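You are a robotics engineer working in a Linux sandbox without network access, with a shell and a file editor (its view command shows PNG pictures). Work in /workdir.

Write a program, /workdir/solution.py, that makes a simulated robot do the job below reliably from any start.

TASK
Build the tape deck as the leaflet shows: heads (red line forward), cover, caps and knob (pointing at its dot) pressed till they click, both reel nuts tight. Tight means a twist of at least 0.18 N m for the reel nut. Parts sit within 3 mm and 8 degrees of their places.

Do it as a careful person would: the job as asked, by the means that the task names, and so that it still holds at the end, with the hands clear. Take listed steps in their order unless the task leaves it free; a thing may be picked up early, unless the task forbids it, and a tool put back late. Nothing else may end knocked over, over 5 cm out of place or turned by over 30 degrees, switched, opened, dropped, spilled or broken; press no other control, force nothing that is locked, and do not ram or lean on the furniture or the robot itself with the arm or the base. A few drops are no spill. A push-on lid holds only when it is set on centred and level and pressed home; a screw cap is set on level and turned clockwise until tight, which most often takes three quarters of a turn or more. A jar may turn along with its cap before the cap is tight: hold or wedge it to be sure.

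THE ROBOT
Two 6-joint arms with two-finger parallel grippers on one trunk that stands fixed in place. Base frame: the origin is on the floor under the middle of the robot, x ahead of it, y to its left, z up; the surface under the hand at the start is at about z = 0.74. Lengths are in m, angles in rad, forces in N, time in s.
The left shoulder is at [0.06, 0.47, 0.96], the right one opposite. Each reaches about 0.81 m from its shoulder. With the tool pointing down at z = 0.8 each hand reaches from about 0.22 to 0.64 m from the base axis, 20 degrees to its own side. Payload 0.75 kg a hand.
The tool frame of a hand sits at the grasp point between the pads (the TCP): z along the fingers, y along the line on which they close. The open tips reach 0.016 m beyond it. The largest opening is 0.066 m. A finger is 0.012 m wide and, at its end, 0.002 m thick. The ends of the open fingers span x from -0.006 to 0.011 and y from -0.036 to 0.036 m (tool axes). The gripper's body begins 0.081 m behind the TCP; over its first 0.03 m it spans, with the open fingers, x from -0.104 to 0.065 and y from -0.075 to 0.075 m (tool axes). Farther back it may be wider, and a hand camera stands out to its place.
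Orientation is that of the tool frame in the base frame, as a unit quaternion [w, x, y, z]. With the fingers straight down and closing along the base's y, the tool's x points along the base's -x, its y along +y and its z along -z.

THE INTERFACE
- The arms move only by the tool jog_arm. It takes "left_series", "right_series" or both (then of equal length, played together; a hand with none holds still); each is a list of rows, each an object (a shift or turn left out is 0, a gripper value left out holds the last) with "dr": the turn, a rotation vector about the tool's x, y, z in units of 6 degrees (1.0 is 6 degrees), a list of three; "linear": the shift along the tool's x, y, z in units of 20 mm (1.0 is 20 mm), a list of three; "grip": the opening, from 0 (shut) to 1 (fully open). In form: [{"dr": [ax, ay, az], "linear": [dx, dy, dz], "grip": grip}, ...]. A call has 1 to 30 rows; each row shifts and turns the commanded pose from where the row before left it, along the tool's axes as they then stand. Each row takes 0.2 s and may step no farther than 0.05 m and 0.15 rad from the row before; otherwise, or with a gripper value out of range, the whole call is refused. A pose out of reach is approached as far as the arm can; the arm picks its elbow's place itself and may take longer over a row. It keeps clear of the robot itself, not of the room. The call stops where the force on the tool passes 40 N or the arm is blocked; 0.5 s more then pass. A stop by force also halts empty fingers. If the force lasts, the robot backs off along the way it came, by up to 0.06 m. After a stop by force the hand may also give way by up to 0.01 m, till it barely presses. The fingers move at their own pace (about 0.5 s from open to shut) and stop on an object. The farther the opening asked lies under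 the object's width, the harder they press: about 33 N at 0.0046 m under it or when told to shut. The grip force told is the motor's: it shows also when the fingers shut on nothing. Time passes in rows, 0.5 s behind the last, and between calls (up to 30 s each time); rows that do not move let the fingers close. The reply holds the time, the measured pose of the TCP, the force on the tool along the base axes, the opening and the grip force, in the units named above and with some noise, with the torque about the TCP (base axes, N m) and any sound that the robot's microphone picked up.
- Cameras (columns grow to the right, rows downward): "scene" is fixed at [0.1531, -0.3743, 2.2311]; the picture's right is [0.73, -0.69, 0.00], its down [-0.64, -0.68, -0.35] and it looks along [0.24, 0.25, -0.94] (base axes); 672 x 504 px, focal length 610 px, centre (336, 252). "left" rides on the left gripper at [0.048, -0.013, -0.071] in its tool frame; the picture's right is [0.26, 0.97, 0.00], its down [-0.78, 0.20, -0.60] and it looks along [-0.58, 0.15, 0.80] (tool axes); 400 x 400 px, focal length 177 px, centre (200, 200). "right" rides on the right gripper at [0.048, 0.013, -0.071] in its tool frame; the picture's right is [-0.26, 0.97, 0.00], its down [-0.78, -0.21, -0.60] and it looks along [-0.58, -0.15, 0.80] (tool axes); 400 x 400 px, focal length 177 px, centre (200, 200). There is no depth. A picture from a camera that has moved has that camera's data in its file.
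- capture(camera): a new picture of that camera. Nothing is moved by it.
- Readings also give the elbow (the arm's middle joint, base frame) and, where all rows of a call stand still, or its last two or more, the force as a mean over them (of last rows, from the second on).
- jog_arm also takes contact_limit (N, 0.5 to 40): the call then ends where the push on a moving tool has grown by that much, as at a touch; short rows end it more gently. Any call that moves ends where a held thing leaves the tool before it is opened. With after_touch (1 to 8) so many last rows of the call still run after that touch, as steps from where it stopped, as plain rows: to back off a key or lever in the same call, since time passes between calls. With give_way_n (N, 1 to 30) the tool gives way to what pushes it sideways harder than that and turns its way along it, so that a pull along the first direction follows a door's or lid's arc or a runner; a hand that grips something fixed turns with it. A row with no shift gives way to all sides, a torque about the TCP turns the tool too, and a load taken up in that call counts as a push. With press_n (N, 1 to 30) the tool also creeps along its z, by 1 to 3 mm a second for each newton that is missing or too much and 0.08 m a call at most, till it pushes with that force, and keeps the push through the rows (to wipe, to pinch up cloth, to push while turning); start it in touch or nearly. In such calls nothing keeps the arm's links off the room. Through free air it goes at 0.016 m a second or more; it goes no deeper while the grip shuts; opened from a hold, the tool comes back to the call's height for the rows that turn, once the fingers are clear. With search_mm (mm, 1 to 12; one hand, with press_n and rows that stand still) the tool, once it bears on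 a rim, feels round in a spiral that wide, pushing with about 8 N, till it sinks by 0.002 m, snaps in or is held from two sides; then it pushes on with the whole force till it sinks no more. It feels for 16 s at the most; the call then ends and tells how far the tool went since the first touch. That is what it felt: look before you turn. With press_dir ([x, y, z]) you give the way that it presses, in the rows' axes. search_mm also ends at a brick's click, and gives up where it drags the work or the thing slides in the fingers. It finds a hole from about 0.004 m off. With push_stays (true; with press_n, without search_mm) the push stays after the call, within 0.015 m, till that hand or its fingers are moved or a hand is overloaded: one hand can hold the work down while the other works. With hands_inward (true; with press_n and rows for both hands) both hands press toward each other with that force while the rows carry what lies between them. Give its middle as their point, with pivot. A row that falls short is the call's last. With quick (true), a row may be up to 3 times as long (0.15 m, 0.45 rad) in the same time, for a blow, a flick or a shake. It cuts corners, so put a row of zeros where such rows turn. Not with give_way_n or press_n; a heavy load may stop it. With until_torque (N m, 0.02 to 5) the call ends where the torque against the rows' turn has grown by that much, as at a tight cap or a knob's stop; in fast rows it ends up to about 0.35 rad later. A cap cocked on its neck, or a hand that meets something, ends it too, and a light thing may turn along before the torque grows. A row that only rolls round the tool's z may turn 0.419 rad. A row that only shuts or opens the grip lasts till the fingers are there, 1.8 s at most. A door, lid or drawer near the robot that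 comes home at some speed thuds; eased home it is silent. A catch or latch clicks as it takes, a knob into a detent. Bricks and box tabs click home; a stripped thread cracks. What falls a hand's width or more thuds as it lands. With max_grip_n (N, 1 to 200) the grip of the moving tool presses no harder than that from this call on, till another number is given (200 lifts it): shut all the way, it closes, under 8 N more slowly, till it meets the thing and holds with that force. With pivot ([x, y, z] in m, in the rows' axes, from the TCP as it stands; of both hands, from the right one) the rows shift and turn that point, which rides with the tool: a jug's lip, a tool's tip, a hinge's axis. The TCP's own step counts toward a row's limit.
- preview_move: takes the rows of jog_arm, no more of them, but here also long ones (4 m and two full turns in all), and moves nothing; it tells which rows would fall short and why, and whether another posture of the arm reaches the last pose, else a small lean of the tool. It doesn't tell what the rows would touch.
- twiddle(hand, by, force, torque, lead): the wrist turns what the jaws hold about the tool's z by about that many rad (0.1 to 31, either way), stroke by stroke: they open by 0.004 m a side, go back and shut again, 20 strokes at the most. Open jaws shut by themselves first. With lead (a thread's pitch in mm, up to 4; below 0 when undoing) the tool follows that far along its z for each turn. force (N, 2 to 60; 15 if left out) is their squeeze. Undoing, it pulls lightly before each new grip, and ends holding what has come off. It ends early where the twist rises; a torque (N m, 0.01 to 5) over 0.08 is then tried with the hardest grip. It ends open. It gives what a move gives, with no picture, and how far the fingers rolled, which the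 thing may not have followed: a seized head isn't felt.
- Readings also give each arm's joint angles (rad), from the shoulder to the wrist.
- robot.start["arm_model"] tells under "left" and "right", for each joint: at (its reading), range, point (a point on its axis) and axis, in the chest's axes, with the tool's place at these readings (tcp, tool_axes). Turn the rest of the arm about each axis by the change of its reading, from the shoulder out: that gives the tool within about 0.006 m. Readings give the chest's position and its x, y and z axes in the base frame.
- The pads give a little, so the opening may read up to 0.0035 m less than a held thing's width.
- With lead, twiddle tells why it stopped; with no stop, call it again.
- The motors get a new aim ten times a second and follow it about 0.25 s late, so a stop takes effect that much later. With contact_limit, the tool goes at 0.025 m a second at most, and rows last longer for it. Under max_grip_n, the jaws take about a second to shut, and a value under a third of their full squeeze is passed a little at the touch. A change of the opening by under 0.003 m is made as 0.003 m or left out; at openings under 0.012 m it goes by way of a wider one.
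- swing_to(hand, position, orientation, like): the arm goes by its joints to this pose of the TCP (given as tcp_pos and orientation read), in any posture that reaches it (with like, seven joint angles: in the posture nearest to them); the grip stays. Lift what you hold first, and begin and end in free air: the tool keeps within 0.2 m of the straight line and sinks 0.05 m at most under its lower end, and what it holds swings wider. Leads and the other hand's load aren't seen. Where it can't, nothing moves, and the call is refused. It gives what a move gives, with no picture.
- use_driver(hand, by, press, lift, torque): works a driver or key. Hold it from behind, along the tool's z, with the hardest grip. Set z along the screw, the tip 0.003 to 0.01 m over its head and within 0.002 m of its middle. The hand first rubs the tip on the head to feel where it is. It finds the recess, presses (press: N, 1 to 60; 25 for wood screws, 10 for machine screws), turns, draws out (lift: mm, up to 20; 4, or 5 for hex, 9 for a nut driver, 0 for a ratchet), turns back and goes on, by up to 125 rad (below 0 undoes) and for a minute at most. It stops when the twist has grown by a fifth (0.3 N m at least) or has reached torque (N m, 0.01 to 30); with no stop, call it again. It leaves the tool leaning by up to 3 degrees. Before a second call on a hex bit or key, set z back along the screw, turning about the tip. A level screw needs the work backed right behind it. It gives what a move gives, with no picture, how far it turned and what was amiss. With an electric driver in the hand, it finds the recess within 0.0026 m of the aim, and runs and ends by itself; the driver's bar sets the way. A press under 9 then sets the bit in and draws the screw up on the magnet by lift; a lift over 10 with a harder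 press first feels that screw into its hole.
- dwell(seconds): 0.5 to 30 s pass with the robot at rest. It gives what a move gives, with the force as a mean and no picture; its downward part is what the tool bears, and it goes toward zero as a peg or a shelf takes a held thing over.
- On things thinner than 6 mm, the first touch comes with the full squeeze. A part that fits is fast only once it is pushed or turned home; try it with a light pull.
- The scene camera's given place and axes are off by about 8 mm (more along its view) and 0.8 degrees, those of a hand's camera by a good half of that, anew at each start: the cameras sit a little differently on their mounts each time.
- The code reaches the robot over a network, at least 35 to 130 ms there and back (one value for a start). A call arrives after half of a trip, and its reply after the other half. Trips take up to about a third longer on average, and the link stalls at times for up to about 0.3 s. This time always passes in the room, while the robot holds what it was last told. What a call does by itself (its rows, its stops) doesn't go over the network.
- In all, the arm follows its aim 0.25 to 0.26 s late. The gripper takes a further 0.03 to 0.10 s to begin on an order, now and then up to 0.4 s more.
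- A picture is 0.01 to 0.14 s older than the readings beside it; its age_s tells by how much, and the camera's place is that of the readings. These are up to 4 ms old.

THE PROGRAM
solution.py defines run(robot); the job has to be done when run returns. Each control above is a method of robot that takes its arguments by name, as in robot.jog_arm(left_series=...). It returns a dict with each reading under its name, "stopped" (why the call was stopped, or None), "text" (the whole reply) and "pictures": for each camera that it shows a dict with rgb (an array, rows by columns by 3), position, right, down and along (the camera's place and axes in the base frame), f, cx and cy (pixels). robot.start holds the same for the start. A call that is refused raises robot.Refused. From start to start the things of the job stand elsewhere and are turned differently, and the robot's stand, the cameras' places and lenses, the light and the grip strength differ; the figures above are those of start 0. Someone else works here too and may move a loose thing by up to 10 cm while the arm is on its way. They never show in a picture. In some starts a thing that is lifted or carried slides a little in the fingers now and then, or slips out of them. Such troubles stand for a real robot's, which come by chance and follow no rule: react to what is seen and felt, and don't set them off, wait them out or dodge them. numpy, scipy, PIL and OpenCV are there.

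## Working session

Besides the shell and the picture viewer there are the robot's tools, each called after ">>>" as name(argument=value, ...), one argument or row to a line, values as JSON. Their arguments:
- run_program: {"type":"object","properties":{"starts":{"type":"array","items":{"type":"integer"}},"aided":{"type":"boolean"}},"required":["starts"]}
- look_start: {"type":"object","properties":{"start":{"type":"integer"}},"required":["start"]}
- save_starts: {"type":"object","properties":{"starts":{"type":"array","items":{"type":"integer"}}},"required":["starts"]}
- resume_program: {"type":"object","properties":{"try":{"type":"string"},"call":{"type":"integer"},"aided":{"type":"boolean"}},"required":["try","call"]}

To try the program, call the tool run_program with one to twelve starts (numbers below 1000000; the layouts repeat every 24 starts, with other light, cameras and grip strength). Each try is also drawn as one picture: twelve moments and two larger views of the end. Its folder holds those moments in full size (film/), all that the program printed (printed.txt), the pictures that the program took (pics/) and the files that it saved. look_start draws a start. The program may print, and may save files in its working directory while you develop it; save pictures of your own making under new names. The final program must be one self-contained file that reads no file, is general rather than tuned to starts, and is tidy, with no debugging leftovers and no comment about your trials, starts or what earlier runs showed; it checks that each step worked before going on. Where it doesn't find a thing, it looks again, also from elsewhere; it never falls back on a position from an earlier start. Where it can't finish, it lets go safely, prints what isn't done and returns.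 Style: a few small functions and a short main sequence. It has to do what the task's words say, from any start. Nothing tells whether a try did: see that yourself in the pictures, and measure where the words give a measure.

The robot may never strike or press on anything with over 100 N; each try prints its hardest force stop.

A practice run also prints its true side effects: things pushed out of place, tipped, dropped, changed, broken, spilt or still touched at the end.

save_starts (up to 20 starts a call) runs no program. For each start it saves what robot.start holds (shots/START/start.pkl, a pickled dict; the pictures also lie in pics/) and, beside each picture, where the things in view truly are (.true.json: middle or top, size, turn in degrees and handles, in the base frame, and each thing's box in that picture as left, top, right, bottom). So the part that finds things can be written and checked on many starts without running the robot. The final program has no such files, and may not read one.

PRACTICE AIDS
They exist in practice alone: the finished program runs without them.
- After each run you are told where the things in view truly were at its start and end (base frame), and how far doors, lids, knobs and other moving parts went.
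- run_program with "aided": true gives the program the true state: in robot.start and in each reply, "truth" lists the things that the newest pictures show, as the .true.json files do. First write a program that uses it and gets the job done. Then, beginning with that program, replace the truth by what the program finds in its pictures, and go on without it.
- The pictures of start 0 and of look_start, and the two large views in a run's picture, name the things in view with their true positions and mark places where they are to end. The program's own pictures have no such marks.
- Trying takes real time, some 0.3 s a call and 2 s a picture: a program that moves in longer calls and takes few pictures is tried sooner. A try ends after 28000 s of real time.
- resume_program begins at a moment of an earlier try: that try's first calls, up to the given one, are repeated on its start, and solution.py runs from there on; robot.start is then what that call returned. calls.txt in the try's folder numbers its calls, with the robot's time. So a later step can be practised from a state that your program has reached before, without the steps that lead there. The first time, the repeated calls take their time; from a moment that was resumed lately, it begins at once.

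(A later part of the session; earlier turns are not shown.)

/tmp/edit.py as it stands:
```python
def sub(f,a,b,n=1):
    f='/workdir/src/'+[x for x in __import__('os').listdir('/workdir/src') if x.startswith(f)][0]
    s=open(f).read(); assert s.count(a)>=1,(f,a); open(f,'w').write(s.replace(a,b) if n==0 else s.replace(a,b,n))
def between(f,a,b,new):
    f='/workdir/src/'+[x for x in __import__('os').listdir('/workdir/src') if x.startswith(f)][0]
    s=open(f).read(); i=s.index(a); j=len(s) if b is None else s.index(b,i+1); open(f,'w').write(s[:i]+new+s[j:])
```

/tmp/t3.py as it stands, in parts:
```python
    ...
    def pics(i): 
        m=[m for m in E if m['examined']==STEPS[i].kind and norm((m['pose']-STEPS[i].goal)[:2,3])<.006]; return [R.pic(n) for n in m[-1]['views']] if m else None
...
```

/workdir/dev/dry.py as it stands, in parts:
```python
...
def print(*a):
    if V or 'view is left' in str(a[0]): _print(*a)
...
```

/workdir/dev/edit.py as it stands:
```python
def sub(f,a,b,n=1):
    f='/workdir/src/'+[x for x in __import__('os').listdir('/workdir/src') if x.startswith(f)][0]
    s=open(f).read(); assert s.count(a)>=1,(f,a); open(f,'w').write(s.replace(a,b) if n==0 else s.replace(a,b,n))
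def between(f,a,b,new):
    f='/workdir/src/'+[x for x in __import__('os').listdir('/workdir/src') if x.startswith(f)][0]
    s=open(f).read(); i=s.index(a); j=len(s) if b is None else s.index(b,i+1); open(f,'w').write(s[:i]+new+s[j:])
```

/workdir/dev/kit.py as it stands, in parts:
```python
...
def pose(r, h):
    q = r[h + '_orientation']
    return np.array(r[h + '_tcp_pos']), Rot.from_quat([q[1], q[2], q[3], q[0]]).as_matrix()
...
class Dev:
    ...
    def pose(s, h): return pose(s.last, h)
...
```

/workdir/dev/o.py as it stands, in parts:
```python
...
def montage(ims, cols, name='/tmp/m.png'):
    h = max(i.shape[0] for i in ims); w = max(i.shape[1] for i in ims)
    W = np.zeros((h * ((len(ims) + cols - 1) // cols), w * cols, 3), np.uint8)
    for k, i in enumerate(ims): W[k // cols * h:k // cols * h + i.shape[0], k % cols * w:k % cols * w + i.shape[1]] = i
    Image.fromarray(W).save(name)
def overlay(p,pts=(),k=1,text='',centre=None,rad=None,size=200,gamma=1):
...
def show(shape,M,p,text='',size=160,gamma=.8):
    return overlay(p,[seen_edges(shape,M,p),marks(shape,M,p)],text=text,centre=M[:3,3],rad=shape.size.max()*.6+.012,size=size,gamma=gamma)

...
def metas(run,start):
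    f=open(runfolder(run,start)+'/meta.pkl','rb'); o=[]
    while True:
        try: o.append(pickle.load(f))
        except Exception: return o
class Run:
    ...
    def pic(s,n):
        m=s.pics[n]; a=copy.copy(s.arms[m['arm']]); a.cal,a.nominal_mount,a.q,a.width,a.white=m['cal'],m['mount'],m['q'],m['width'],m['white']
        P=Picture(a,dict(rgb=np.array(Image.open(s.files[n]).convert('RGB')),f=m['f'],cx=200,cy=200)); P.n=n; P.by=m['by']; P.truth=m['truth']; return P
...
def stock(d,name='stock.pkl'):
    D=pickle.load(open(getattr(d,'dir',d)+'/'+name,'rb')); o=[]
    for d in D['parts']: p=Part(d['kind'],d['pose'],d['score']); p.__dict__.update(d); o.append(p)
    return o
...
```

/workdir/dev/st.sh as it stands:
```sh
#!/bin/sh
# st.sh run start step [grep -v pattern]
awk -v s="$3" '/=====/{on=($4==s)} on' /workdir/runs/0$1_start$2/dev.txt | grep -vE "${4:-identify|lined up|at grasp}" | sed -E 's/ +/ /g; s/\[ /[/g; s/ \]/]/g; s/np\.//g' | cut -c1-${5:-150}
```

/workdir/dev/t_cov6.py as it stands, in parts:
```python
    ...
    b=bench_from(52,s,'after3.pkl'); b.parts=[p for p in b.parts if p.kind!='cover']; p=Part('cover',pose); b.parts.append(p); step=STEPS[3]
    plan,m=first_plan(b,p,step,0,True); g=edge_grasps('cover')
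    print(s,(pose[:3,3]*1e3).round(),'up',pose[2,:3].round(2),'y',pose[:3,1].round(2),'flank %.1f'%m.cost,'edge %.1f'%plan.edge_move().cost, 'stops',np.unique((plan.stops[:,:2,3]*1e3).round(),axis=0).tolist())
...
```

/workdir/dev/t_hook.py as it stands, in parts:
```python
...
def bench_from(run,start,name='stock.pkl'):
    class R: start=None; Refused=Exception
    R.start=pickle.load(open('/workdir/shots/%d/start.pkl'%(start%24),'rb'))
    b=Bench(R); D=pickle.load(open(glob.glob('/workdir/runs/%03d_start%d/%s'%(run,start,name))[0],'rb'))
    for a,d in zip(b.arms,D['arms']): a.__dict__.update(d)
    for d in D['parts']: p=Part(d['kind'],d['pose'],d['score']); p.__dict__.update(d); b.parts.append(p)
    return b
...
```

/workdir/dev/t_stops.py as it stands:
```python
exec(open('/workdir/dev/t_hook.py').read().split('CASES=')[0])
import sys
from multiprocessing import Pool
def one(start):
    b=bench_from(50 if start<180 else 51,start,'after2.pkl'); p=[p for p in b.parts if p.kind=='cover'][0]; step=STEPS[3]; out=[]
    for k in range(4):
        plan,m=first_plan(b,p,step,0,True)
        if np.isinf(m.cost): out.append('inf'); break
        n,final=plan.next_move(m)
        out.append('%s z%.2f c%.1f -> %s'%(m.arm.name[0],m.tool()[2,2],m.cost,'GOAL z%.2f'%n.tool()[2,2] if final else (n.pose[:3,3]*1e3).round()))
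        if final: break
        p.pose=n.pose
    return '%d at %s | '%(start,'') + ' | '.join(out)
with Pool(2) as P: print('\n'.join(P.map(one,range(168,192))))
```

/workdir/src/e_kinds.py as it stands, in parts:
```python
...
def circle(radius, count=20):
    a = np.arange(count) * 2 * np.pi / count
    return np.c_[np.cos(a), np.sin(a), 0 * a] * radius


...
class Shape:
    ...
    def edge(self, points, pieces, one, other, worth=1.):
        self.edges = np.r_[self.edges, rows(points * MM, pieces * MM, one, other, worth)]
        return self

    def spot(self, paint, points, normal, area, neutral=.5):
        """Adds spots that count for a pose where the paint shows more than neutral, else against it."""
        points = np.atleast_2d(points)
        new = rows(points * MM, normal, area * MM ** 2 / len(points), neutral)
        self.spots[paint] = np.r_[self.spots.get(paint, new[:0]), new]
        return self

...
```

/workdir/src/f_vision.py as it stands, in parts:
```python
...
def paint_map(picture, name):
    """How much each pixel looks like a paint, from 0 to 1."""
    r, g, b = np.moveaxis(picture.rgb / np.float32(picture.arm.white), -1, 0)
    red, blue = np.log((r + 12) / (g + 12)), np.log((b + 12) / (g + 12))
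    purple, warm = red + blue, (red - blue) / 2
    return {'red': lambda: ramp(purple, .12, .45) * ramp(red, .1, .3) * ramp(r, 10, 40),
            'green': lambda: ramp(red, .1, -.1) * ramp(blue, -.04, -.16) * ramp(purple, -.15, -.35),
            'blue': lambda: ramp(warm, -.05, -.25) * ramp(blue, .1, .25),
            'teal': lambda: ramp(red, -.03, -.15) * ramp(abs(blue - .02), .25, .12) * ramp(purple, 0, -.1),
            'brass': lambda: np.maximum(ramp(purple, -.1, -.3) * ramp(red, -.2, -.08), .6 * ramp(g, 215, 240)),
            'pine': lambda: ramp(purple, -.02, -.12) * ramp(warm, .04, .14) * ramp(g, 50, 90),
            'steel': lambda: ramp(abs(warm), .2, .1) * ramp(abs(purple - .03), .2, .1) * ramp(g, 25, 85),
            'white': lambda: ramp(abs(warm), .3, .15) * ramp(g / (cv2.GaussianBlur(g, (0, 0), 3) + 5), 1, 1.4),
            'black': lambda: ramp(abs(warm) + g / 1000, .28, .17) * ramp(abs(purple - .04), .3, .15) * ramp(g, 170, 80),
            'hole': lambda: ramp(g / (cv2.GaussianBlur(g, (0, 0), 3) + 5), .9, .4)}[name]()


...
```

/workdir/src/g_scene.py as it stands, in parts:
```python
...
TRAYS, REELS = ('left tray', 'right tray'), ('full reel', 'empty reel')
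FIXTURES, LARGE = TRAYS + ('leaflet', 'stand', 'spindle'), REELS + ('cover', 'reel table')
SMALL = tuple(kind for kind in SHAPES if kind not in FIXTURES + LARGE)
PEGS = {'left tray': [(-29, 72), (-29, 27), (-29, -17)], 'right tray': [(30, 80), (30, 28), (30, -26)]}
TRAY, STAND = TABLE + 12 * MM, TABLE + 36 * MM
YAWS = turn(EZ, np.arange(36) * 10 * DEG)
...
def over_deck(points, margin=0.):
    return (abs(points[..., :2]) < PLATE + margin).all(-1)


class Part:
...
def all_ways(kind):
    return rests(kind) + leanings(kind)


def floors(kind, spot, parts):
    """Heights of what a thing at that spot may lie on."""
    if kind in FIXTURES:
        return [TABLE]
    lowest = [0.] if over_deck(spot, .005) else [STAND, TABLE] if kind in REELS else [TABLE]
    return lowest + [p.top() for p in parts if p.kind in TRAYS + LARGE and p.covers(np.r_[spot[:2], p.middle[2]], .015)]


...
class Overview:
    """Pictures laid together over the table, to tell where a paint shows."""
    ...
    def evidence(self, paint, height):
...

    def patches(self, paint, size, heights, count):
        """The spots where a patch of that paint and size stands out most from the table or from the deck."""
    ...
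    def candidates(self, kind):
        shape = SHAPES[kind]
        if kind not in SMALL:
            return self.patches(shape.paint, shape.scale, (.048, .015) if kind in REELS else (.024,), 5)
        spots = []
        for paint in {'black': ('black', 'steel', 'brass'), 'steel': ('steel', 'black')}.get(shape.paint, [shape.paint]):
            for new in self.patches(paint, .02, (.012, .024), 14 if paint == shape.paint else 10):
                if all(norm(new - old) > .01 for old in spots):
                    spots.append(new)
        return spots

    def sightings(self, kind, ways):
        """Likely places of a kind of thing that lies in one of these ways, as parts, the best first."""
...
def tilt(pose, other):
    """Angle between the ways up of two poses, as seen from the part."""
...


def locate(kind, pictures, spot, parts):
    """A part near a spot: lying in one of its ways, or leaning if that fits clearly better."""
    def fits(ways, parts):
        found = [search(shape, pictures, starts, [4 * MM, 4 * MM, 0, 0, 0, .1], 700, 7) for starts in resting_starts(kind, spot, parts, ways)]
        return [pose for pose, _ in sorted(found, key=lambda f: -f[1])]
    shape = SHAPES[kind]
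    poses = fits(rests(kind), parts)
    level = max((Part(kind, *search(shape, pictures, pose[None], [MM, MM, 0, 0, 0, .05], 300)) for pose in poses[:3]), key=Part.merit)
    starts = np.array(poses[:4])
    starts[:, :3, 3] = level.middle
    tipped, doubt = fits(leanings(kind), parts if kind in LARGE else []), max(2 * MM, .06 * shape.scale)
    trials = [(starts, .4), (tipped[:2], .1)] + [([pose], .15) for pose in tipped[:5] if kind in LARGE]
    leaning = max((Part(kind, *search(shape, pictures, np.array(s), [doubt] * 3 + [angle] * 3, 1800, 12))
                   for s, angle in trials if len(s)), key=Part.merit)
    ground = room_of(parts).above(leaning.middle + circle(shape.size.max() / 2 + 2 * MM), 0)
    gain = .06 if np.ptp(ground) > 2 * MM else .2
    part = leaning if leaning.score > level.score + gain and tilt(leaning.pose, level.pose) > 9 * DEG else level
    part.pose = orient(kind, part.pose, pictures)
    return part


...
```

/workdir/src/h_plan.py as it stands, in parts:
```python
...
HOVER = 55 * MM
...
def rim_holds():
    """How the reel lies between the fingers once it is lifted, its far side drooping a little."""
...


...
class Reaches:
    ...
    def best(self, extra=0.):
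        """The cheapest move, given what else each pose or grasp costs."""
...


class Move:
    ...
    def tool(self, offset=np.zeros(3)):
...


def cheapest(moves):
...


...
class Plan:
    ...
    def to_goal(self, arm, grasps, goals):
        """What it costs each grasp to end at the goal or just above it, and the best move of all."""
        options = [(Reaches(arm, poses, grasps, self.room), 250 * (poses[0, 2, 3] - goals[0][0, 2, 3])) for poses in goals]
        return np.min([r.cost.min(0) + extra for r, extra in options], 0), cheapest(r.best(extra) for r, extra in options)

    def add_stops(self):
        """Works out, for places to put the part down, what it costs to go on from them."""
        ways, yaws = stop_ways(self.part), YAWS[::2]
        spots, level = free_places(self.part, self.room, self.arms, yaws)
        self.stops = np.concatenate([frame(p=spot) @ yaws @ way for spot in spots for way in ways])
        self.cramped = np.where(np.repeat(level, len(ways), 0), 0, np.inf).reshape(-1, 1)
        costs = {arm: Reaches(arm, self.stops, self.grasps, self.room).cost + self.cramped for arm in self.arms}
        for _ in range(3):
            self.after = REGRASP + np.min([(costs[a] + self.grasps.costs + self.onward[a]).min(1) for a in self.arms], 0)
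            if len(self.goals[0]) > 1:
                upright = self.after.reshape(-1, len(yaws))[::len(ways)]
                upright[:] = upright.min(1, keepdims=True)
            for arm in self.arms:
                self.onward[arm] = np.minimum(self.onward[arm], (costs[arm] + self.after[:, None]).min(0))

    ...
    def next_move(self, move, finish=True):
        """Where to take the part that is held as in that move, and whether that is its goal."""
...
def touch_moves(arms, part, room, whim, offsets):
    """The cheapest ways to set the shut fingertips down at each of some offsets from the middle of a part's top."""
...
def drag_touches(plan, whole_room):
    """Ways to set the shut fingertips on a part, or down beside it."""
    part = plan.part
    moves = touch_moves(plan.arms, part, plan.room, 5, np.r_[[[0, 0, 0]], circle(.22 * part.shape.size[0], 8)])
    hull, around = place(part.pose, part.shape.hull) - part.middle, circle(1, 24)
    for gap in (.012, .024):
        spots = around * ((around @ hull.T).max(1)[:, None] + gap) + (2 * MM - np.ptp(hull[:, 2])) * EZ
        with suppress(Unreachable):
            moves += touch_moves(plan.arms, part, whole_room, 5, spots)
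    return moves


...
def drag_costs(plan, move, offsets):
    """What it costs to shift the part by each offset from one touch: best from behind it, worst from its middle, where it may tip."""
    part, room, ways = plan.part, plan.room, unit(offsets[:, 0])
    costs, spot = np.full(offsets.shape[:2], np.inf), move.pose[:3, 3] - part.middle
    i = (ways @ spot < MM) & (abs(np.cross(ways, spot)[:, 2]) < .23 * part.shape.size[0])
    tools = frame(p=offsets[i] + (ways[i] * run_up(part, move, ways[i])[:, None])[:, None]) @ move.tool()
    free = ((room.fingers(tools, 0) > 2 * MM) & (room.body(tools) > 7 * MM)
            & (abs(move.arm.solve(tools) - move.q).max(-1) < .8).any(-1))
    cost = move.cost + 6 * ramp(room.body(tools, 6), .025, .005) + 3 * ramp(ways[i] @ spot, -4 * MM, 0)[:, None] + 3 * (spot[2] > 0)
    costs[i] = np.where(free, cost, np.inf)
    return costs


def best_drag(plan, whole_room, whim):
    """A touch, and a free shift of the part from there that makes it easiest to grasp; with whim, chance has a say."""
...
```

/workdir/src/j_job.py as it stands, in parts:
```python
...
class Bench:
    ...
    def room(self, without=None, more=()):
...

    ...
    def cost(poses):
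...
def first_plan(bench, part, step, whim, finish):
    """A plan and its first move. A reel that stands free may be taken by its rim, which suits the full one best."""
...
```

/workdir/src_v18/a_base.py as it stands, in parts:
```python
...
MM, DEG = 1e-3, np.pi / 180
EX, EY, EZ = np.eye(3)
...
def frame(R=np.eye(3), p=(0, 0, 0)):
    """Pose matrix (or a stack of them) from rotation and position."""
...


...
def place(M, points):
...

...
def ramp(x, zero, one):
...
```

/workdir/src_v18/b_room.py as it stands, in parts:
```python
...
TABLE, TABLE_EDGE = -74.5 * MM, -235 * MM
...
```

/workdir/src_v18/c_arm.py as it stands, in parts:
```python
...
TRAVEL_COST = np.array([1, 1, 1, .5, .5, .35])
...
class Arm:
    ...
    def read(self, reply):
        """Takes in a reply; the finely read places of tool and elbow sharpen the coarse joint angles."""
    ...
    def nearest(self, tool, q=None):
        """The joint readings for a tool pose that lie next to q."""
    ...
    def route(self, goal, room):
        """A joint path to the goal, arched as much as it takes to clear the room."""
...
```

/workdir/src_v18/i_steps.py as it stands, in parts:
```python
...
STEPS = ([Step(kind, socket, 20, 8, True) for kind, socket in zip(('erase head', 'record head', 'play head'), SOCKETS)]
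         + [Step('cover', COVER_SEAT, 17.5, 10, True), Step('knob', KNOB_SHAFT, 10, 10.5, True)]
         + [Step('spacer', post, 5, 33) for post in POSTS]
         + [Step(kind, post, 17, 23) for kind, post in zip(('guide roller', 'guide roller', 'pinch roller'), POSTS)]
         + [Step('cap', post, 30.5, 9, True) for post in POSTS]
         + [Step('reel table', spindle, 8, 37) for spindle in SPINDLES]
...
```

```bash
cd /workdir && sed -i "s/g=edge_grasps('cover')$/g=edge_grasps('cover'); plan.stops is None and plan.add_stops()/" dev/t_cov6.py && time python3 dev/t_cov6.py
```

```text
170 [-22. 464. -57.] up [0. 0. 1.] y [0.13 0.99 0.  ] flank 0.7 edge 3.4 stops [[-185.0, 60.0], [-45.0, 470.0], [5.0, -50.0], [35.0, 0.0]]
    left load picks [(1, 40), (1, 50), (1, 60), (1, 70), (1, 80), (3, -90), (3, -80), (3, -70), (3, -60), (3, -50), (3, -40), (5, -90), (5, -80), (5, -70), (5, -60), (5, -50), (7, 50), (7, 60), (7, 70), (7, 80)] onward 26 both 20
    left none picks [(1, 40), (1, 50), (1, 60), (1, 70), (1, 80), (3, -90), (3, -80), (3, -70), (3, -60), (3, -50), (3, -40), (5, -90), (5, -80), (5, -70), (5, -60), (5, -50), (7, 50), (7, 60), (7, 70), (7, 80)] onward 26 both 20
    right load picks [] onward 12 both 0
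    right none picks [] onward 12 both 0
171 [-10. 262. -42.] up [0.97 0.11 0.24] y [-0.53  0.84  0.11] flank inf edge 10.2 stops [[-185.0, 140.0], [-185.0, 160.0], [5.0, 50.0], [5.0, 100.0], [35.0, 130.0]]
    left load picks [(4, 30), (4, 40), (4, 50), (4, 60), (4, 70), (4, 80), (6, -90), (6, -80), (6, -70), (6, -60), (6, -50), (6, -40), (6, -30)] onward 114 both 8
    left none picks [(4, 30), (4, 40), (4, 50), (4, 60), (4, 70), (4, 80), (6, -90), (6, -80), (6, -70), (6, -60), (6, -50), (6, -40), (6, -30)] onward 114 both 8
    right load picks [] onward 114 both 0
    right none picks [] onward 114 both 0
172 [ 19. 254. -50.] up [ 0.15  0.09 -0.98] y [-0.55  0.83  0.09] flank inf edge 10.0 stops [[-185.0, 100.0], [-185.0, 120.0], [35.0, 130.0], [45.0, 260.0]]
    left load picks [(5, 30), (5, 40), (5, 50), (5, 60), (5, 70), (5, 80), (7, -90), (7, -80), (7, -70), (7, -60), (7, -50), (7, -40)] onward 114 both 7
    left none picks [(5, 30), (5, 40), (5, 50), (5, 60), (5, 70), (5, 80), (7, -90), (7, -80), (7, -70), (7, -60), (7, -50), (7, -40)] onward 114 both 7
    right load picks [] onward 112 both 0
    right none picks [] onward 112 both 0
174 [119. 420. -44.] up [ 0.    0.2  -0.98] y [ 0.88 -0.44  0.2 ] flank inf edge 9.9 stops [[-185.0, 60.0], [15.0, 110.0], [35.0, 130.0], [65.0, 450.0]]
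    left load picks [(1, -80), (1, -60), (3, 40), (3, 50), (3, 60), (3, 70), (3, 80), (7, -90), (7, -80)] onward 114 both 4
    left none picks [(1, -80), (1, -60), (3, 40), (3, 50), (3, 60), (3, 70), (3, 80), (7, -90), (7, -80)] onward 114 both 4
    right load picks [] onward 112 both 0
    right none picks [] onward 112 both 0
175 [ 59. 294. -10.] up [ 0.17 -0.04  0.98] y [-0.44  0.9  -0.04] flank 1.1 edge 3.8 stops [[-185.0, 110.0], [5.0, 50.0], [35.0, 0.0], [145.0, 370.0]]
    left load picks [(1, 80), (3, -90), (3, -80), (5, -90), (5, -80), (5, -70), (5, -60), (5, -50), (5, -40), (5, -30), (7, 30), (7, 40), (7, 50), (7, 60), (7, 70), (7, 80)] onward 26 both 16
    left none picks [(1, 80), (3, -90), (3, -80), (5, -90), (5, -80), (5, -70), (5, -60), (5, -50), (5, -40), (5, -30), (7, 30), (7, 40), (7, 50), (7, 60), (7, 70), (7, 80)] onward 26 both 16
    right load picks [] onward 26 both 0
    right none picks [] onward 26 both 0
177 [-87. 218. -44.] up [ 0.02 -0.   -1.  ] y [ 0.99  0.11 -0.  ] flank inf edge 7.2 stops [[-185.0, 140.0], [35.0, 130.0]]
    left load picks [(3, 40), (3, 50), (3, 60), (5, 80), (7, -90), (7, -80)] onward 112 both 3
    left none picks [(3, 40), (3, 50), (3, 60), (5, 80), (7, -90), (7, -80)] onward 112 both 3
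    right load picks [(1, -70), (3, 30), (3, 40), (3, 50), (3, 60)] onward 112 both 4
    right none picks [(1, -70), (3, 30), (3, 40), (3, 50), (3, 60)] onward 112 both 4
real	0m7.006s
user	0m6.591s
sys	0m0.616s
```

```bash
cd /workdir && python3 - <<'EOF'
exec(open('/workdir/dev/edit.py').read())
sub('h_', '''        """Works out, for places to put the part down, what it costs to go on from them."""
''', '''        """Works out, for places to put the part down, what it costs to go on from them; a large part shuns the table's edge."""
''')
sub('h_', '''        self.cramped = np.where(np.repeat(level, len(ways), 0), 0, np.inf).reshape(-1, 1)
''', '''        brink = 3 * (self.part.kind in LARGE) * (self.stops[:, :1, 3] < self.room.edge + .08)
        self.cramped = np.where(np.repeat(level, len(ways), 0), 0, np.inf).reshape(-1, 1) + brink
''')
EOF
python3 dev/t_stops.py | grep -E '^(169|179|187|188|184|191|181)'; sed -i 's/^rng=.*$/rng=None; jobs=pickle.load(open("\/tmp\/tipped.pkl","rb"))/; s/^for s in (170.*$/for s in ():/' dev/t_cov5.py; python3 dev/t_cov5.py
```

```text
169 at  | l z-0.98 c8.9 -> [-185.  200.  -57.] | r z-1.00 c0.2 -> GOAL z-1.00
179 at  | l z-0.98 c8.9 -> [-185.  260.  -57.] | r z-0.98 c0.2 -> GOAL z-0.98
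181 at  | l z-0.64 c2.8 -> GOAL z-0.64
184 at  | l z-0.64 c3.6 -> GOAL z-0.64
187 at  | l z-0.87 c7.5 -> [ 55. 270. -57.] | r z-0.77 c2.2 -> GOAL z-0.77
188 at  | l z-0.98 c10.9 -> [-185.  160.  -57.] | r z-0.98 c1.2 -> GOAL z-0.98
191 at  | l z-0.77 c3.5 -> GOAL z-0.77
170 at [-22. 464. -57.] up [0. 0. 1.] 0s| l z-0.87 c0.7 -> GOAL z-0.87
171 at [-10. 262. -42.] up [1.  0.1 0.2] 1s| El z-0.81 c10.2 -> [  5. 100.  62.] up [0. 1. 0.] z-0.64 | l z-0.77 c2.0 -> GOAL z-0.64
172 at [ 19. 254. -50.] up [ 0.2  0.1 -1. ] 2s| El z-0.81 c10.6 -> [ 45. 260. -12.] up [0. 1. 0.] z-0.64 | l z-0.98 c5.7 -> [ 45. 260. -12.] up [0. 1. 0.] z-0.98 | l z-0.77 c2.0 -> GOAL z-0.64
174 at [119. 420. -44.] up [ 0.   0.2 -1. ] 2s| El z-0.62 c10.2 -> [ 65. 450. -12.] up [ 0. -1.  0.] z-0.64 | l z-0.77 c4.9 -> [ 35. 130.  18.] up [0. 0. 1.] z-0.64 | r z-0.94 c0.5 -> GOAL z-0.94
175 at [ 59. 294. -10.] up [ 0.2 -0.   1. ] 0s| l z-0.91 c1.1 -> GOAL z-0.94
177 at [-87. 218. -44.] up [ 0. -0. -1.] 1s| El z-0.77 c13.2 -> [-185.  140.  -12.] up [ 0. -1.  0.] z-0.64 | r z-0.77 c2.7 -> GOAL z-0.64
```

```bash
cd /workdir && python3 - <<'EOF'
exec(open('/workdir/dev/edit.py').read())
sub('h_', '''    part = plan.part
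    moves = touch_moves(plan.arms, part, plan.room, 5, np.r_[[[0, 0, 0]], circle(.22 * part.shape.size[0], 8)])
''', '''    part = plan.part
    on_top = circle(58 * MM, 16) if part.kind in REELS else np.r_[[[0, 0, 0]], circle(.22 * part.shape.size[0], 8)]
    moves = touch_moves(plan.arms, part, plan.room, 5, on_top)
''')
sub('h_', '''    i = (ways @ spot < MM) & (abs(np.cross(ways, spot)[:, 2]) < .23 * part.shape.size[0])
''', '''    i = ((ways @ spot < MM) | (part.kind in REELS and spot[2] > 0)) & (abs(np.cross(ways, spot)[:, 2]) < .23 * part.shape.size[0])
''')
EOF
cat > dev/t_reel9.py <<'EOF'
exec(open('/workdir/dev/t_hook.py').read().split('CASES=')[0])
from multiprocessing import Pool
def say(*a): pass
def one(s):
    ms=[m for m in metas(52,s) if m.get('inspected')=='full reel' and m['score']>.55]; pose=ms[1]['pose']
    b=bench_from(52,s,'after15.pkl'); old=[p for p in b.parts if p.kind=='full reel'][0]; b.parts=[p for p in b.parts if p is not old]; p=Part('full reel',pose); b.parts.append(p); step=STEPS[16]; out=[]; t=time.time()
    for k in range(5):
        plan,m=first_plan(b,p,step,0,True)
        if np.isinf(m.cost):
            try:
                mv,off=best_drag(plan,b.room(),0); out.append('drag at %s z%.2f by %s'%(((mv.pose[:3,3]-p.middle)*1e3).round(),mv.tool()[2,2],(off*1e3).round())); p.pose=frame(p=off)@p.pose; continue
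            except Trouble as e: out.append(str(e)); break
        n,final=plan.next_move(m)
        out.append('%s z%.2f c%.1f -> %s'%(m.arm.name[0],m.tool()[2,2],m.cost,'GOAL z%.2f'%n.tool()[2,2] if final else '%s up %s z%.2f'%((n.pose[:3,3]*1e3).round(),n.pose[2,:3].round(),n.tool()[2,2])))
        if final: break
        p.pose=n.pose
    return '%d at %s up %s %.0fs| '%(s,(pose[:3,3]*1e3).round(),pose[2,:3].round(1),time.time()-t) + ' | '.join(out)
with Pool(2) as P:
    for l in P.imap(one,(168,178,179)): print(l,flush=True)
EOF
time python3 dev/t_reel9.py
```

```text
168 at [168. 297. -68.] up [0. 0. 1.] 5s| it is hemmed in
178 at [213. 168. -68.] up [0. 0. 1.] 2s| drag at [-22.  54.   6.] z-0.68 by [-39. 145.   0.] | l z-0.77 c2.1 -> GOAL z-0.77
179 at [236. 226. -68.] up [0. 0. 1.] 1s| there is no way to get at it
real	0m5.301s
user	0m7.968s
sys	0m0.659s
```

```bash
cd /workdir && for s in 170 176; do dev/st.sh 52 $s 16 'identify|lined up|at grasp|orient' 170 | head -24; done
```

```text
 405 710 ===== 16 full reel
 412 725 inspected full reel [176.28 284.75 -32.5] -> full reel [177.05 284.99 -32.5] up [0. 0. 1.] score 1.32
 412 725 move left tool z [0.9 0.1 -0.42] x [0.11 -0.99 -0.] way [-0.9 -0.1 0.42] cost 3.0
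 415 739 hover full reel score 0.98 moved [-1.39 -0.41 0.]
 420 745 gripped 13.0 of 18.8 miss in tool [1.52 0.74 -0.27 -2.07 5.55 -3.29]
 421 746 next True [58. 80. 35.5] up [0. 0. 1.] tool z [0.5 -0.86 -0.05] cost 0.5
 423 755 DROPPED at 0.83 [-6.35 97.4 193.96]
 423 755 PRINT Trouble with the full reel: it has slipped out of the fingers.
 423 755 TROUBLE it has slipped out of the fingers
 427 761 deck 0.99 [-0.01 -0.12 -0. 0. 0. -0.98]
 433 770 inspected full reel [4.18 57.51 6.] -> full reel [14.11 57.04 45.06] up [0.06 0.58 0.81] score -0.01
 439 779 seek full reel 3 [-163 -39 16] 0.26
 446 795 inspected full reel [-163.33 -39.65 16.17] -> full reel [-140.71 -31.29 -65.09] up [0.48 -0.87 0.11] score 0.15
 454 809 seek full reel 4 [-32 -329 -11] 0.40 [221 -227 -47] 0.34
 460 822 inspected full reel [-32.37 -329.14 -11.47] -> full reel [-29.56 -339.67 -24.16] up [-0.17 0.94 0.28] score 0.18
 466 831 inspected full reel [221.43 -227.05 -47.14] -> full reel [220.13 -234.92 15.58] up [-0.08 0.89 0.45] score 0.23
 505 897 seek full reel 18 [-58 -96 40] 0.66 [47 97 27] 0.44 [231 -192 -33] 0.34 [249 22 -19] 0.20
 511 908 inspected full reel [-58.8 -96.14 40.78] -> full reel [-73.77 -102.22 6.] up [0. 0. 1.] score 0.07
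 518 924 inspected full reel [47.07 97.31 27.03] -> full reel [63.42 98.51 6.] up [0. 0. 1.] score 0.02
 526 939 inspected full reel [231.62 -192.52 -33.72] -> full reel [227.29 -187.89 -24.42] up [0.77 0.16 0.61] score 0.26
 534 956 inspected full reel [249.27 22.57 -19.83] -> full reel [241.35 16.95 -20.28] up [0. 0.85 0.52] score 0.39
 572 1015 seek full reel 18
 611 1073 seek full reel 18 [240 125 -19] 0.43
 618 1087 inspected full reel [240.08 125. -19.83] -> full reel [235.91 116.28 -18.85] up [0.02 0.8 0.6] score 0.23
 205 417 ===== 16 full reel
 213 434 inspected full reel [50. 308.1 -32.5] -> full reel [49.63 308.32 -32.5] up [0. 0. 1.] score 1.35
 213 434 move left tool z [0.84 -0.01 -0.54] x [0.01 1. -0.] way [-0.84 0.01 0.54] cost 2.1
 216 445 hover full reel score 1.00 moved [-1.25 -0.05 0.]
 222 453 gripped 18.5 of 22.1 miss in tool [-1.14 3.23 -0.04 -14.84 -4.35 8.69]
 223 455 next True [58. 80. 34.5] up [0. 0. 1.] tool z [0.34 -0.94 -0.05] cost 0.3
 225 463 DROPPED at 0.79 [-52.1 107.45 220.59]
 225 463 PRINT Trouble with the full reel: it has slipped out of the fingers.
 225 463 TROUBLE it has slipped out of the fingers
 229 472 deck 0.91 [-0.74 0.12 -0. -0. 0. -0.68]
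 235 480 inspected full reel [-47.46 65.76 6.] -> full reel [-44.1 71.59 41.2] up [-0.11 0.39 0.91] score 0.02
 241 490 seek full reel 3 [-62 -101 40] 0.51 [241 104 -33] 0.28
 247 501 inspected full reel [-62.88 -101.55 40.78] -> full reel [-74.47 -104.06 6.] up [0. 0. 1.] score 0.08
 253 511 inspected full reel [241.57 104.86 -33.72] -> full reel [250.33 113.58 15.79] up [0.8 0.07 0.6] score 0.16
 262 533 seek full reel 4
 303 612 seek full reel 18 [61 91 40] 0.35
 309 626 inspected full reel [61.4 91.62 40.78] -> full reel [68.13 101.07 6.] up [0. 0. 1.] score 0.04
 350 702 seek full reel 18 [287 -278 -47] 0.51 [-4 112 6] 0.37 [294 170 16] 0.24
 356 713 inspected full reel [287.15 -278.9 -47.14] -> full reel [291.67 -296.6 -12.71] up [-0.1 0.84 0.54] score 0.03
 362 728 inspected full reel [-4.18 112.24 6.] -> full reel [9.54 124.45 58.73] up [0.74 0.02 0.68] score 0.09
 370 746 inspected full reel [294.52 170.12 16.17] -> full reel [303.6 165.14 -26.77] up [0.84 0.2 0.51] score 0.28
 413 823 seek full reel 18 [73 764 2] 0.19
 420 840 inspected full reel [73.88 764.16 2.28] -> full reel [64.89 765.63 -67.51] up [0.43 -0.88 0.2] score 0.06
 429 863 seek full reel 4 [84 -130 54] 0.29
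```

```bash
cd /workdir && cat > dev/t_reel10.py <<'EOF'
exec(open('/workdir/dev/o.py').read())
ims=[]
for s,lo,hi in ((170,423,440),(176,225,242)):
    R=Run(52,s); ns=[n for n in R.pics if lo<n<hi]
    print(s,[(n,R.pics[n]['by']) for n in ns])
    ims+=[overlay(R.pic(n),k=.75,text='%d %d'%(s,n)) for n in (ns[:1]+ns[-3:])]
montage(ims,4)
EOF
python3 dev/t_reel10.py
```

```text
170 [(427, 'look<follow_deck'), (429, 'look<inspect'), (431, 'look<inspect'), (433, 'look<inspect'), (435, 'look<seek'), (437, 'look<seek'), (439, 'look<seek')]
176 [(229, 'look<follow_deck'), (231, 'look<inspect'), (233, 'look<inspect'), (235, 'look<inspect'), (237, 'look<seek'), (239, 'look<seek'), (241, 'look<seek')]
```

View /tmp/m.png

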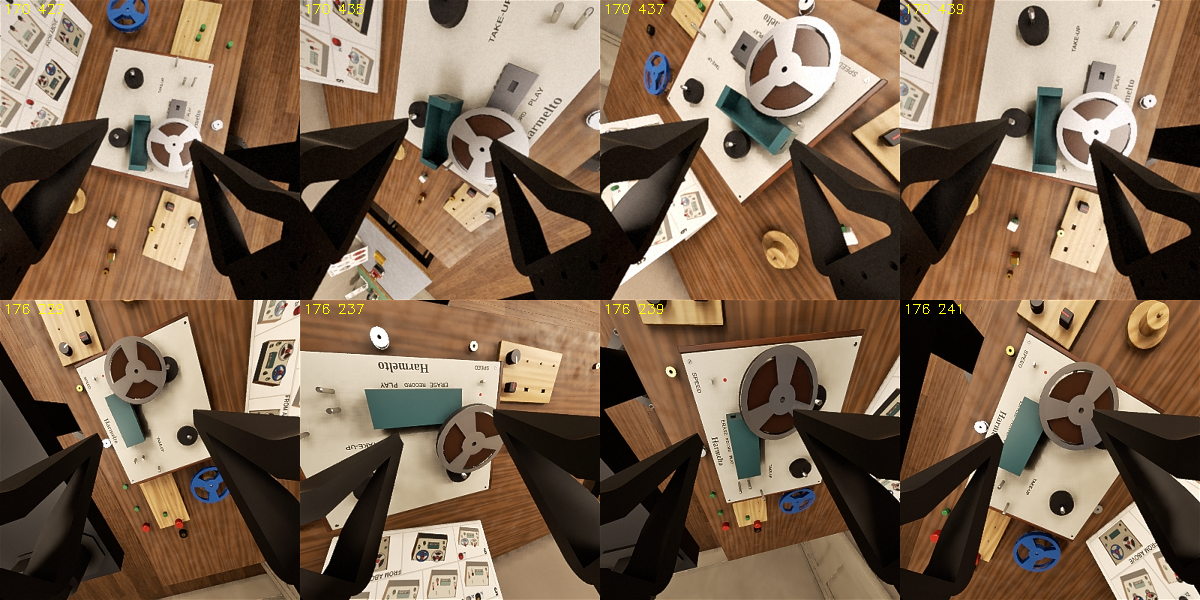

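```bash
cd /workdir && python3 - <<'EOF'
exec(open('/workdir/dev/edit.py').read())
sub('g_', '''    lowest = [0.] if over_deck(spot, .005) else [STAND, TABLE] if kind in REELS else [TABLE]
''', '''    lowest = ([0., POST_TOPS] if over_deck(spot, .005) else [STAND, TABLE])[:2] if kind in REELS else [0. if over_deck(spot, .005) else TABLE]
''')
sub('g_', "TRAY, STAND = TABLE + 12 * MM, TABLE + 36 * MM", "TRAY, STAND, POST_TOPS = TABLE + 12 * MM, TABLE + 36 * MM, 30 * MM")
EOF
grep -n "floors(" src/*.py
cat > dev/t_reel11.py <<'EOF'
exec(open('/workdir/dev/o.py').read())
from multiprocessing import Pool
def one(a):
    s,ns,n0=a; R=Run(52,s); pics=[R.pic(n) for n in ns]; parts=[p for p in stock(R,'after15.pkl') if p.kind!='full reel']; t=time.time()
    O=Overview(pics,parts,True); print(s,'cands',[(c*1e3).round()[:2].tolist() for c in O.candidates('full reel')])
    S=O.sightings('full reel',all_ways('full reel'))
    print(s,[((p.middle*1e3).round().tolist(),round(float(p.score),2)) for p in S],'%.1fs'%(time.time()-t))
    if not S: return []
    p=locate('full reel',pics,S[0].middle,parts); print(s,'located',(p.middle*1e3).round(),p.pose[2,:3],p.score,flush=True)
    return [show(p.shape,p.pose,q,'%d %.2f'%(s,p.score),size=250) for q in pics]
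with Pool(2) as P: ims=sum(P.map(one,[(170,(435,437,439),0),(176,(237,239,241),0)]),[])
montage(ims,3)
EOF
python3 dev/t_reel11.py
```

```text
src/g_scene.py:107:def floors(kind, spot, parts):
src/g_scene.py:125:    return [shift(*spot[:2], z) @ yaws @ way for z in floors(kind, spot, parts) for way in ways
src/j_job.py:539:        part.pose = shift(*spot[:2], floors(part.kind, spot, [])[-1]) @ rests(part.kind)[0]
170 cands [[-129.0, 281.0], [252.0, 62.0], [-186.0, -10.0], [6.0, 86.0], [84.0, -136.0], [-81.0, -118.0]]
170 [([88.0, -138.0, 71.0], 0.29), ([-178.0, -45.0, 16.0], 0.19)] 2.3s
170 located [  89. -157.   61.] [0.427 0.025 0.904] 0.123154886
176 cands [[-141.0, 272.0], [231.0, -70.0], [267.0, 80.0], [-171.0, -31.0], [-66.0, 8.0], [-84.0, -115.0], [99.0, 95.0], [90.0, -124.0]]
176 [([-76.0, -101.0, 41.0], 0.39), ([240.0, 64.0, -34.0], 0.21)] 2.9s
176 located [ -51. -108.   34.] [-0.176  0.577  0.797] 0.23684193
```

```bash
cd /workdir && python3 - <<'EOF'
exec(open('/workdir/dev/edit.py').read())
sub('g_', '''    lowest = ([0., POST_TOPS] if over_deck(spot, .005) else [STAND, TABLE])[:2] if kind in REELS else [0. if over_deck(spot, .005) else TABLE]
''', '''    raised, level = (POST_TOPS, 0.) if over_deck(spot, .005) else (STAND, TABLE)
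    lowest = [raised, level] if kind in REELS else [level]
''')
EOF
cat > dev/t_reel12.py <<'EOF'
exec(open('/workdir/dev/o.py').read())
ims=[]
for s,ns in [(170,(435,437,439)),(176,(237,239,241))]:
    R=Run(52,s); pics=[R.pic(n) for n in ns]; parts=[p for p in stock(R,'after15.pkl') if p.kind!='full reel']
    O=Overview(pics,parts,True)
    for paint in ('steel','red','black'):
        e=O.evidence(paint,.048)[::-1,::-1][40:,130:370]; ims.append(np.dstack([np.uint8(255*np.clip(e,0,1))]*3))
        print(s,paint,[(c*1e3).round()[:2].tolist() for c in O.patches(paint,.127,(.048,.015),5) if over_deck(c,.004)])
montage(ims,3)
EOF
python3 dev/t_reel12.py
```

```text
170 steel [[6.0, 86.0], [84.0, -136.0], [-81.0, -118.0]]
170 red []
170 black [[48.0, 83.0], [57.0, -79.0]]
176 steel [[-66.0, 8.0], [-84.0, -115.0], [99.0, 95.0], [90.0, -124.0]]
176 red []
176 black [[12.0, 86.0], [57.0, -79.0]]
```

View /tmp/m.png

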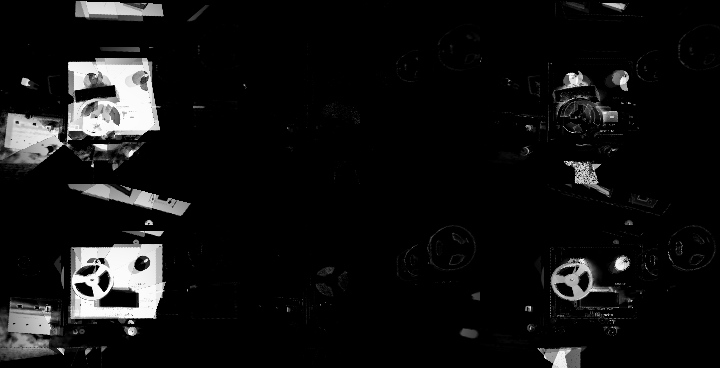

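```bash
cd /workdir && python3 - <<'EOF'
exec(open('/workdir/dev/edit.py').read())
sub('f_', '''            'steel': lambda:''', '''            'brown': lambda: ramp(warm, .06, .18),
            'steel': lambda:''')
sub('g_', '''        if kind not in SMALL:
            return self.patches(shape.paint, shape.scale, (.048, .015) if kind in REELS else (.024,), 5)
''', '''        if kind not in SMALL:
            spots = list(self.patches(shape.paint, shape.scale, (.048, .015) if kind in REELS else (.024,), 5))
            tapes = self.patches('brown', shape.scale, (.048, .015), 2) if kind == 'full reel' else []
            return spots + [spot for spot in tapes if over_deck(spot, .004)]
''')
EOF
python3 dev/t_reel11.py
```

```text
170 cands [[-129.0, 281.0], [252.0, 62.0], [-186.0, -10.0], [6.0, 86.0], [84.0, -136.0], [-81.0, -118.0], [117.0, 107.0], [-57.0, 71.0]]
170 [([-70.0, 76.0, 27.0], 0.34), ([-178.0, -45.0, 16.0], 0.19)] 2.8s
170 located [-76.  68.   6.] [0. 0. 1.] 0.34920883
176 cands [[-141.0, 272.0], [231.0, -70.0], [267.0, 80.0], [-171.0, -31.0], [-66.0, 8.0], [-84.0, -115.0], [99.0, 95.0], [90.0, -124.0], [111.0, 107.0], [0.0, 101.0]]
176 [([-6.0, 94.0, 36.0], 0.63), ([-73.0, -101.0, 41.0], 0.41), ([240.0, 64.0, -34.0], 0.21)] 4.2s
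176 located [-6. 94. 35.] [ 0.191 -0.066  0.979] 0.95690876
```

View /tmp/m.png

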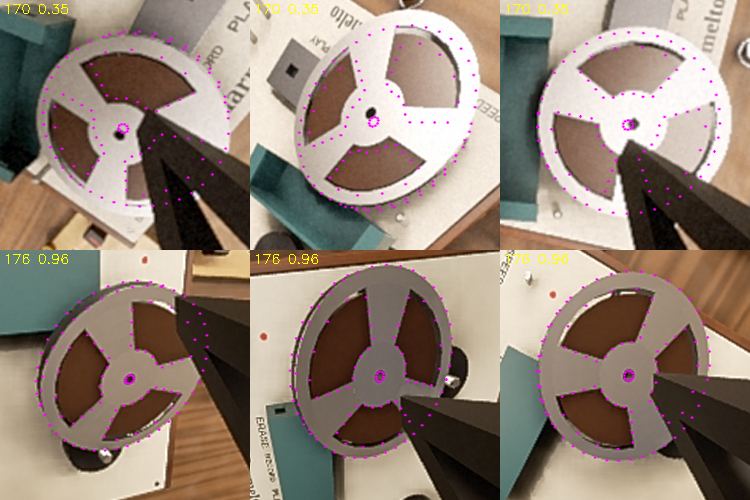

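```bash
cd /workdir && python3 - <<'EOF'
exec(open('/workdir/dev/edit.py').read())
sub('g_', '''    part = leaning if leaning.score > level.score + gain and tilt(leaning.pose, level.pose) > 9 * DEG else level
''', '''    differs = tilt(leaning.pose, level.pose) > 9 * DEG or (kind in REELS and abs(leaning.middle - level.middle)[2] > 6 * MM)
    part = leaning if differs and leaning.score > level.score + gain else level
''')
EOF
python3 dev/t_reel11.py | grep located
cat > dev/t_reel13.py <<'EOF'
exec(open('/workdir/dev/t_hook.py').read().split('CASES=')[0])
for s,ns,c in [(170,(435,437,439),(-70,76,27)),(176,(237,239,241),(-6,94,36))]:
    R=Run(52,s); pics=[R.pic(n) for n in ns]; b=bench_from(52,s,'after15.pkl'); b.parts=[p for p in b.parts if p.kind!='full reel']
    p=locate('full reel',pics,np.array(c)*MM,b.parts); b.parts.append(p)
    plan,m=first_plan(b,p,STEPS[16],0,True); print(s,p.middle*1e3,p.pose[2,:3],p.score,'cost',m.cost,'rim',m.at_rim,m.arm.name)
    if np.isfinite(m.cost): n,f=plan.next_move(m); print('   ',f,n.pose[:3,3]*1e3)
EOF
python3 dev/t_reel13.py
```

```text
170 located [-77.  69.  18.] [0.021 0.006 1.   ] 0.9277775
176 located [-6. 94. 35.] [ 0.191 -0.066  0.979] 0.95690876
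170 [-76.772  68.37   17.578] [-0.013  0.007  1.   ] 0.9227252 cost 1.1184285985557731 rim False left
    True [58. 80. 22.]
176 [-6.23  93.704 34.851] [ 0.194 -0.066  0.979] 0.9565084 cost 0.6076018420495322 rim False right
    True [58. 80. 22.]
```

```bash
cd /workdir && cat > dev/t_route.py <<'EOF'
exec(open('/workdir/dev/t_hook.py').read().split('CASES=')[0])
from multiprocessing import Pool
def one(start):
    try: b=bench_from(50 if start<180 else 51,start,'after15.pkl')
    except Exception as e: return '%d none'%start
    p=[p for p in b.parts if p.kind=='full reel'][0]; step=STEPS[16]
    plan,m=first_plan(b,p,step,0,True)
    if np.isinf(m.cost) or not m.at_rim: return '%d cost %.1f rim %s'%(start,m.cost,m.at_rim)
    arm=m.arm; holds=rim_holds(); inside=inv(holds.frames[np.argmax(holds.frames[:, 2, 1] * m.grasp[2, 1])])
    arm.q=arm.nearest(m.tool(HOVER*EZ),m.q); m.grasp=inv(inside); m.width=12*MM; arm.opening=m.width; arm.load=place(inside,p.shape.hull)
    n,f=plan.next_move(m); goal=arm.nearest(n.tool(HOVER*EZ),n.q); path=arm.route(goal,plan.room); P=arm.tool(path)@inside
    return '%d dq %s rows %d zmax %.0f tiltmax %.0f cost %.1f'%(start,(goal-arm.q).round(1),len(path),P[:,2,3].max()*1e3,np.degrees(np.arccos(P[:,2,2].min())),n.cost)
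with Pool(2) as P: print('\n'.join(P.map(one,range(168,192))))
EOF
python3 dev/t_route.py
```

```text
168 dq [-0.4 -0.   0.1 -0.8 -0.1  0.3] rows 7 zmax 109 tiltmax 19 cost 0.3
169 dq [-0.4  0.1 -0.1 -1.1 -0.1  0.7] rows 7 zmax 118 tiltmax 21 cost 1.2
170 dq [-0.2  0.1 -0.1  0.   0.5  0.1] rows 7 zmax 106 tiltmax 18 cost 0.5
171 dq [-0.5 -0.   0.  -0.8 -0.1  0.2] rows 7 zmax 106 tiltmax 19 cost 0.0
172 dq [-0.5  0.  -0.  -0.8 -0.1  0.3] rows 7 zmax 108 tiltmax 19 cost 0.0
173 dq [-0.4  0.1 -0.3 -0.4  0.1  0.1] rows 7 zmax 104 tiltmax 18 cost 0.0
174 dq [-0.4  0.2 -0.3 -0.4  0.1  0.1] rows 6 zmax 106 tiltmax 18 cost 0.0
175 dq [-0.4 -0.   0.1 -0.7 -0.1  0.2] rows 7 zmax 105 tiltmax 19 cost 0.0
176 dq [ 0.3  0.3 -0.5 -4.   0.1 -1.4] rows 42 zmax 257 tiltmax 111 cost 0.3
177 dq [-0.4 -0.1  0.3 -1.  -0.   0.7] rows 8 zmax 114 tiltmax 22 cost 0.3
178 dq [-0.4  0.  -0.  -0.6  0.1  0.4] rows 8 zmax 156 tiltmax 18 cost 0.3
179 dq [-0.4  0.1 -0.  -4.4  1.5 -2.4] rows 50 zmax 247 tiltmax 163 cost 1.3
180 dq [-0.4  0.  -0.1 -0.7 -0.   0.2] rows 7 zmax 108 tiltmax 19 cost 0.3
181 dq [ 0.1 -0.   0.1 -4.  -0.1 -1.5] rows 43 zmax 381 tiltmax 127 cost 0.3
182 dq [-0.5 -0.   0.1 -0.6 -0.   0.1] rows 7 zmax 99 tiltmax 20 cost 0.0
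183 dq [-0.3  0.1 -0.3 -0.2  0.3 -0. ] rows 7 zmax 138 tiltmax 18 cost 0.0
184 dq [-0.5  0.2 -0.4 -0.6 -0.1  0.2] rows 8 zmax 108 tiltmax 19 cost 0.3
185 dq [ 0.3  0.2 -0.3 -3.6  0.4 -1.6] rows 41 zmax 265 tiltmax 111 cost 0.0
186 dq [-0.4  0.1 -0.3 -0.4  0.1  0. ] rows 6 zmax 103 tiltmax 19 cost 0.0
187 dq [-0.4  0.1 -0.1 -4.1  1.4 -2.5] rows 49 zmax 305 tiltmax 166 cost 1.2
188 dq [-0.3  0.2 -0.3  0.   0.3 -0. ] rows 7 zmax 111 tiltmax 18 cost 1.4
189 dq [-0.3  0.2 -0.3 -0.3  0.1  0.1] rows 6 zmax 108 tiltmax 18 cost 0.4
190 dq [-0.4 -0.1  0.3 -1.  -0.1  0.7] rows 7 zmax 118 tiltmax 22 cost 0.5
191 dq [ 0.3  0.1 -0.1 -3.5  0.1 -1.8] rows 42 zmax 353 tiltmax 125 cost 0.4
```

```bash
cd /workdir && python3 - <<'EOF'
exec(open('/workdir/dev/edit.py').read())
sub('h_', '''        """What it costs each grasp to end at the goal or just above it, and the best move of all."""
''', '''        """What it costs each grasp to end at the goal or just above it, and the best move; a reel held by its rim goes the short way."""
''')
sub('h_', '''        return np.min([r.cost.min(0) + extra for r, extra in options], 0), cheapest(r.best(extra) for r, extra in options)
''', '''        best = cheapest(r.best(extra + grasps.at_rim * abs(r.q - arm.q) @ TRAVEL_COST) for r, extra in options)
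        return np.min([r.cost.min(0) + extra for r, extra in options], 0), best
''')
EOF
python3 dev/t_route.py
```

```text
168 dq [-0.4 -0.   0.1 -0.8 -0.1  0.3] rows 7 zmax 109 tiltmax 19 cost 1.4
169 dq [-0.4  0.1 -0.1 -1.1 -0.1  0.7] rows 7 zmax 118 tiltmax 21 cost 2.9
170 dq [-0.2  0.1 -0.1  0.   0.5  0.1] rows 7 zmax 106 tiltmax 18 cost 1.4
171 dq [-0.5 -0.   0.  -0.8 -0.1  0.2] rows 7 zmax 106 tiltmax 19 cost 1.2
172 dq [-0.5  0.  -0.  -0.8 -0.1  0.3] rows 7 zmax 108 tiltmax 19 cost 1.3
173 dq [-0.4  0.1 -0.3 -0.4  0.1  0.1] rows 7 zmax 104 tiltmax 18 cost 1.4
174 dq [-0.4  0.2 -0.3 -0.4  0.1  0.1] rows 6 zmax 106 tiltmax 18 cost 1.4
175 dq [-0.4 -0.   0.1 -0.7 -0.1  0.2] rows 7 zmax 105 tiltmax 19 cost 1.1
176 dq [ 0.2  0.2 -0.4 -1.3 -1.5  2. ] rows 14 zmax 200 tiltmax 35 cost 3.6
177 dq [-0.4 -0.   0.1 -0.7  0.1  0.5] rows 7 zmax 107 tiltmax 22 cost 1.5
178 dq [-0.4  0.  -0.  -0.6  0.1  0.4] rows 8 zmax 156 tiltmax 18 cost 1.4
179 dq [-0.4  0.1 -0.  -4.4  1.5 -2.4] rows 50 zmax 247 tiltmax 163 cost 5.7
180 dq [-0.4  0.  -0.1 -0.7 -0.   0.2] rows 7 zmax 108 tiltmax 19 cost 1.4
181 dq [ 0.1 -0.   0.1 -4.  -0.1 -1.5] rows 43 zmax 381 tiltmax 127 cost 3.1
182 dq [-0.5 -0.   0.1 -0.6 -0.   0.1] rows 7 zmax 99 tiltmax 20 cost 1.1
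183 dq [-0.3  0.1 -0.3 -0.2  0.3 -0. ] rows 7 zmax 138 tiltmax 18 cost 1.2
184 dq [-0.5  0.2 -0.4 -0.6 -0.1  0.2] rows 8 zmax 108 tiltmax 19 cost 2.0
185 dq [ 0.2  0.2 -0.2 -3.9  0.3 -1.4] rows 41 zmax 281 tiltmax 112 cost 3.6
186 dq [-0.4  0.  -0.1 -0.7 -0.   0.2] rows 6 zmax 107 tiltmax 18 cost 1.2
187 dq [-0.4  0.1 -0.1 -4.1  1.4 -2.5] rows 49 zmax 305 tiltmax 166 cost 5.7
188 dq [-0.3  0.2 -0.3  0.   0.3 -0. ] rows 7 zmax 111 tiltmax 18 cost 2.5
189 dq [-0.3  0.2 -0.3 -0.3  0.1  0.1] rows 6 zmax 108 tiltmax 18 cost 1.8
190 dq [-0.3 -0.   0.1 -0.7  0.   0.4] rows 7 zmax 109 tiltmax 22 cost 1.8
191 dq [ 0.2  0.1  0.  -3.9 -0.  -1.6] rows 42 zmax 378 tiltmax 127 cost 3.4
```

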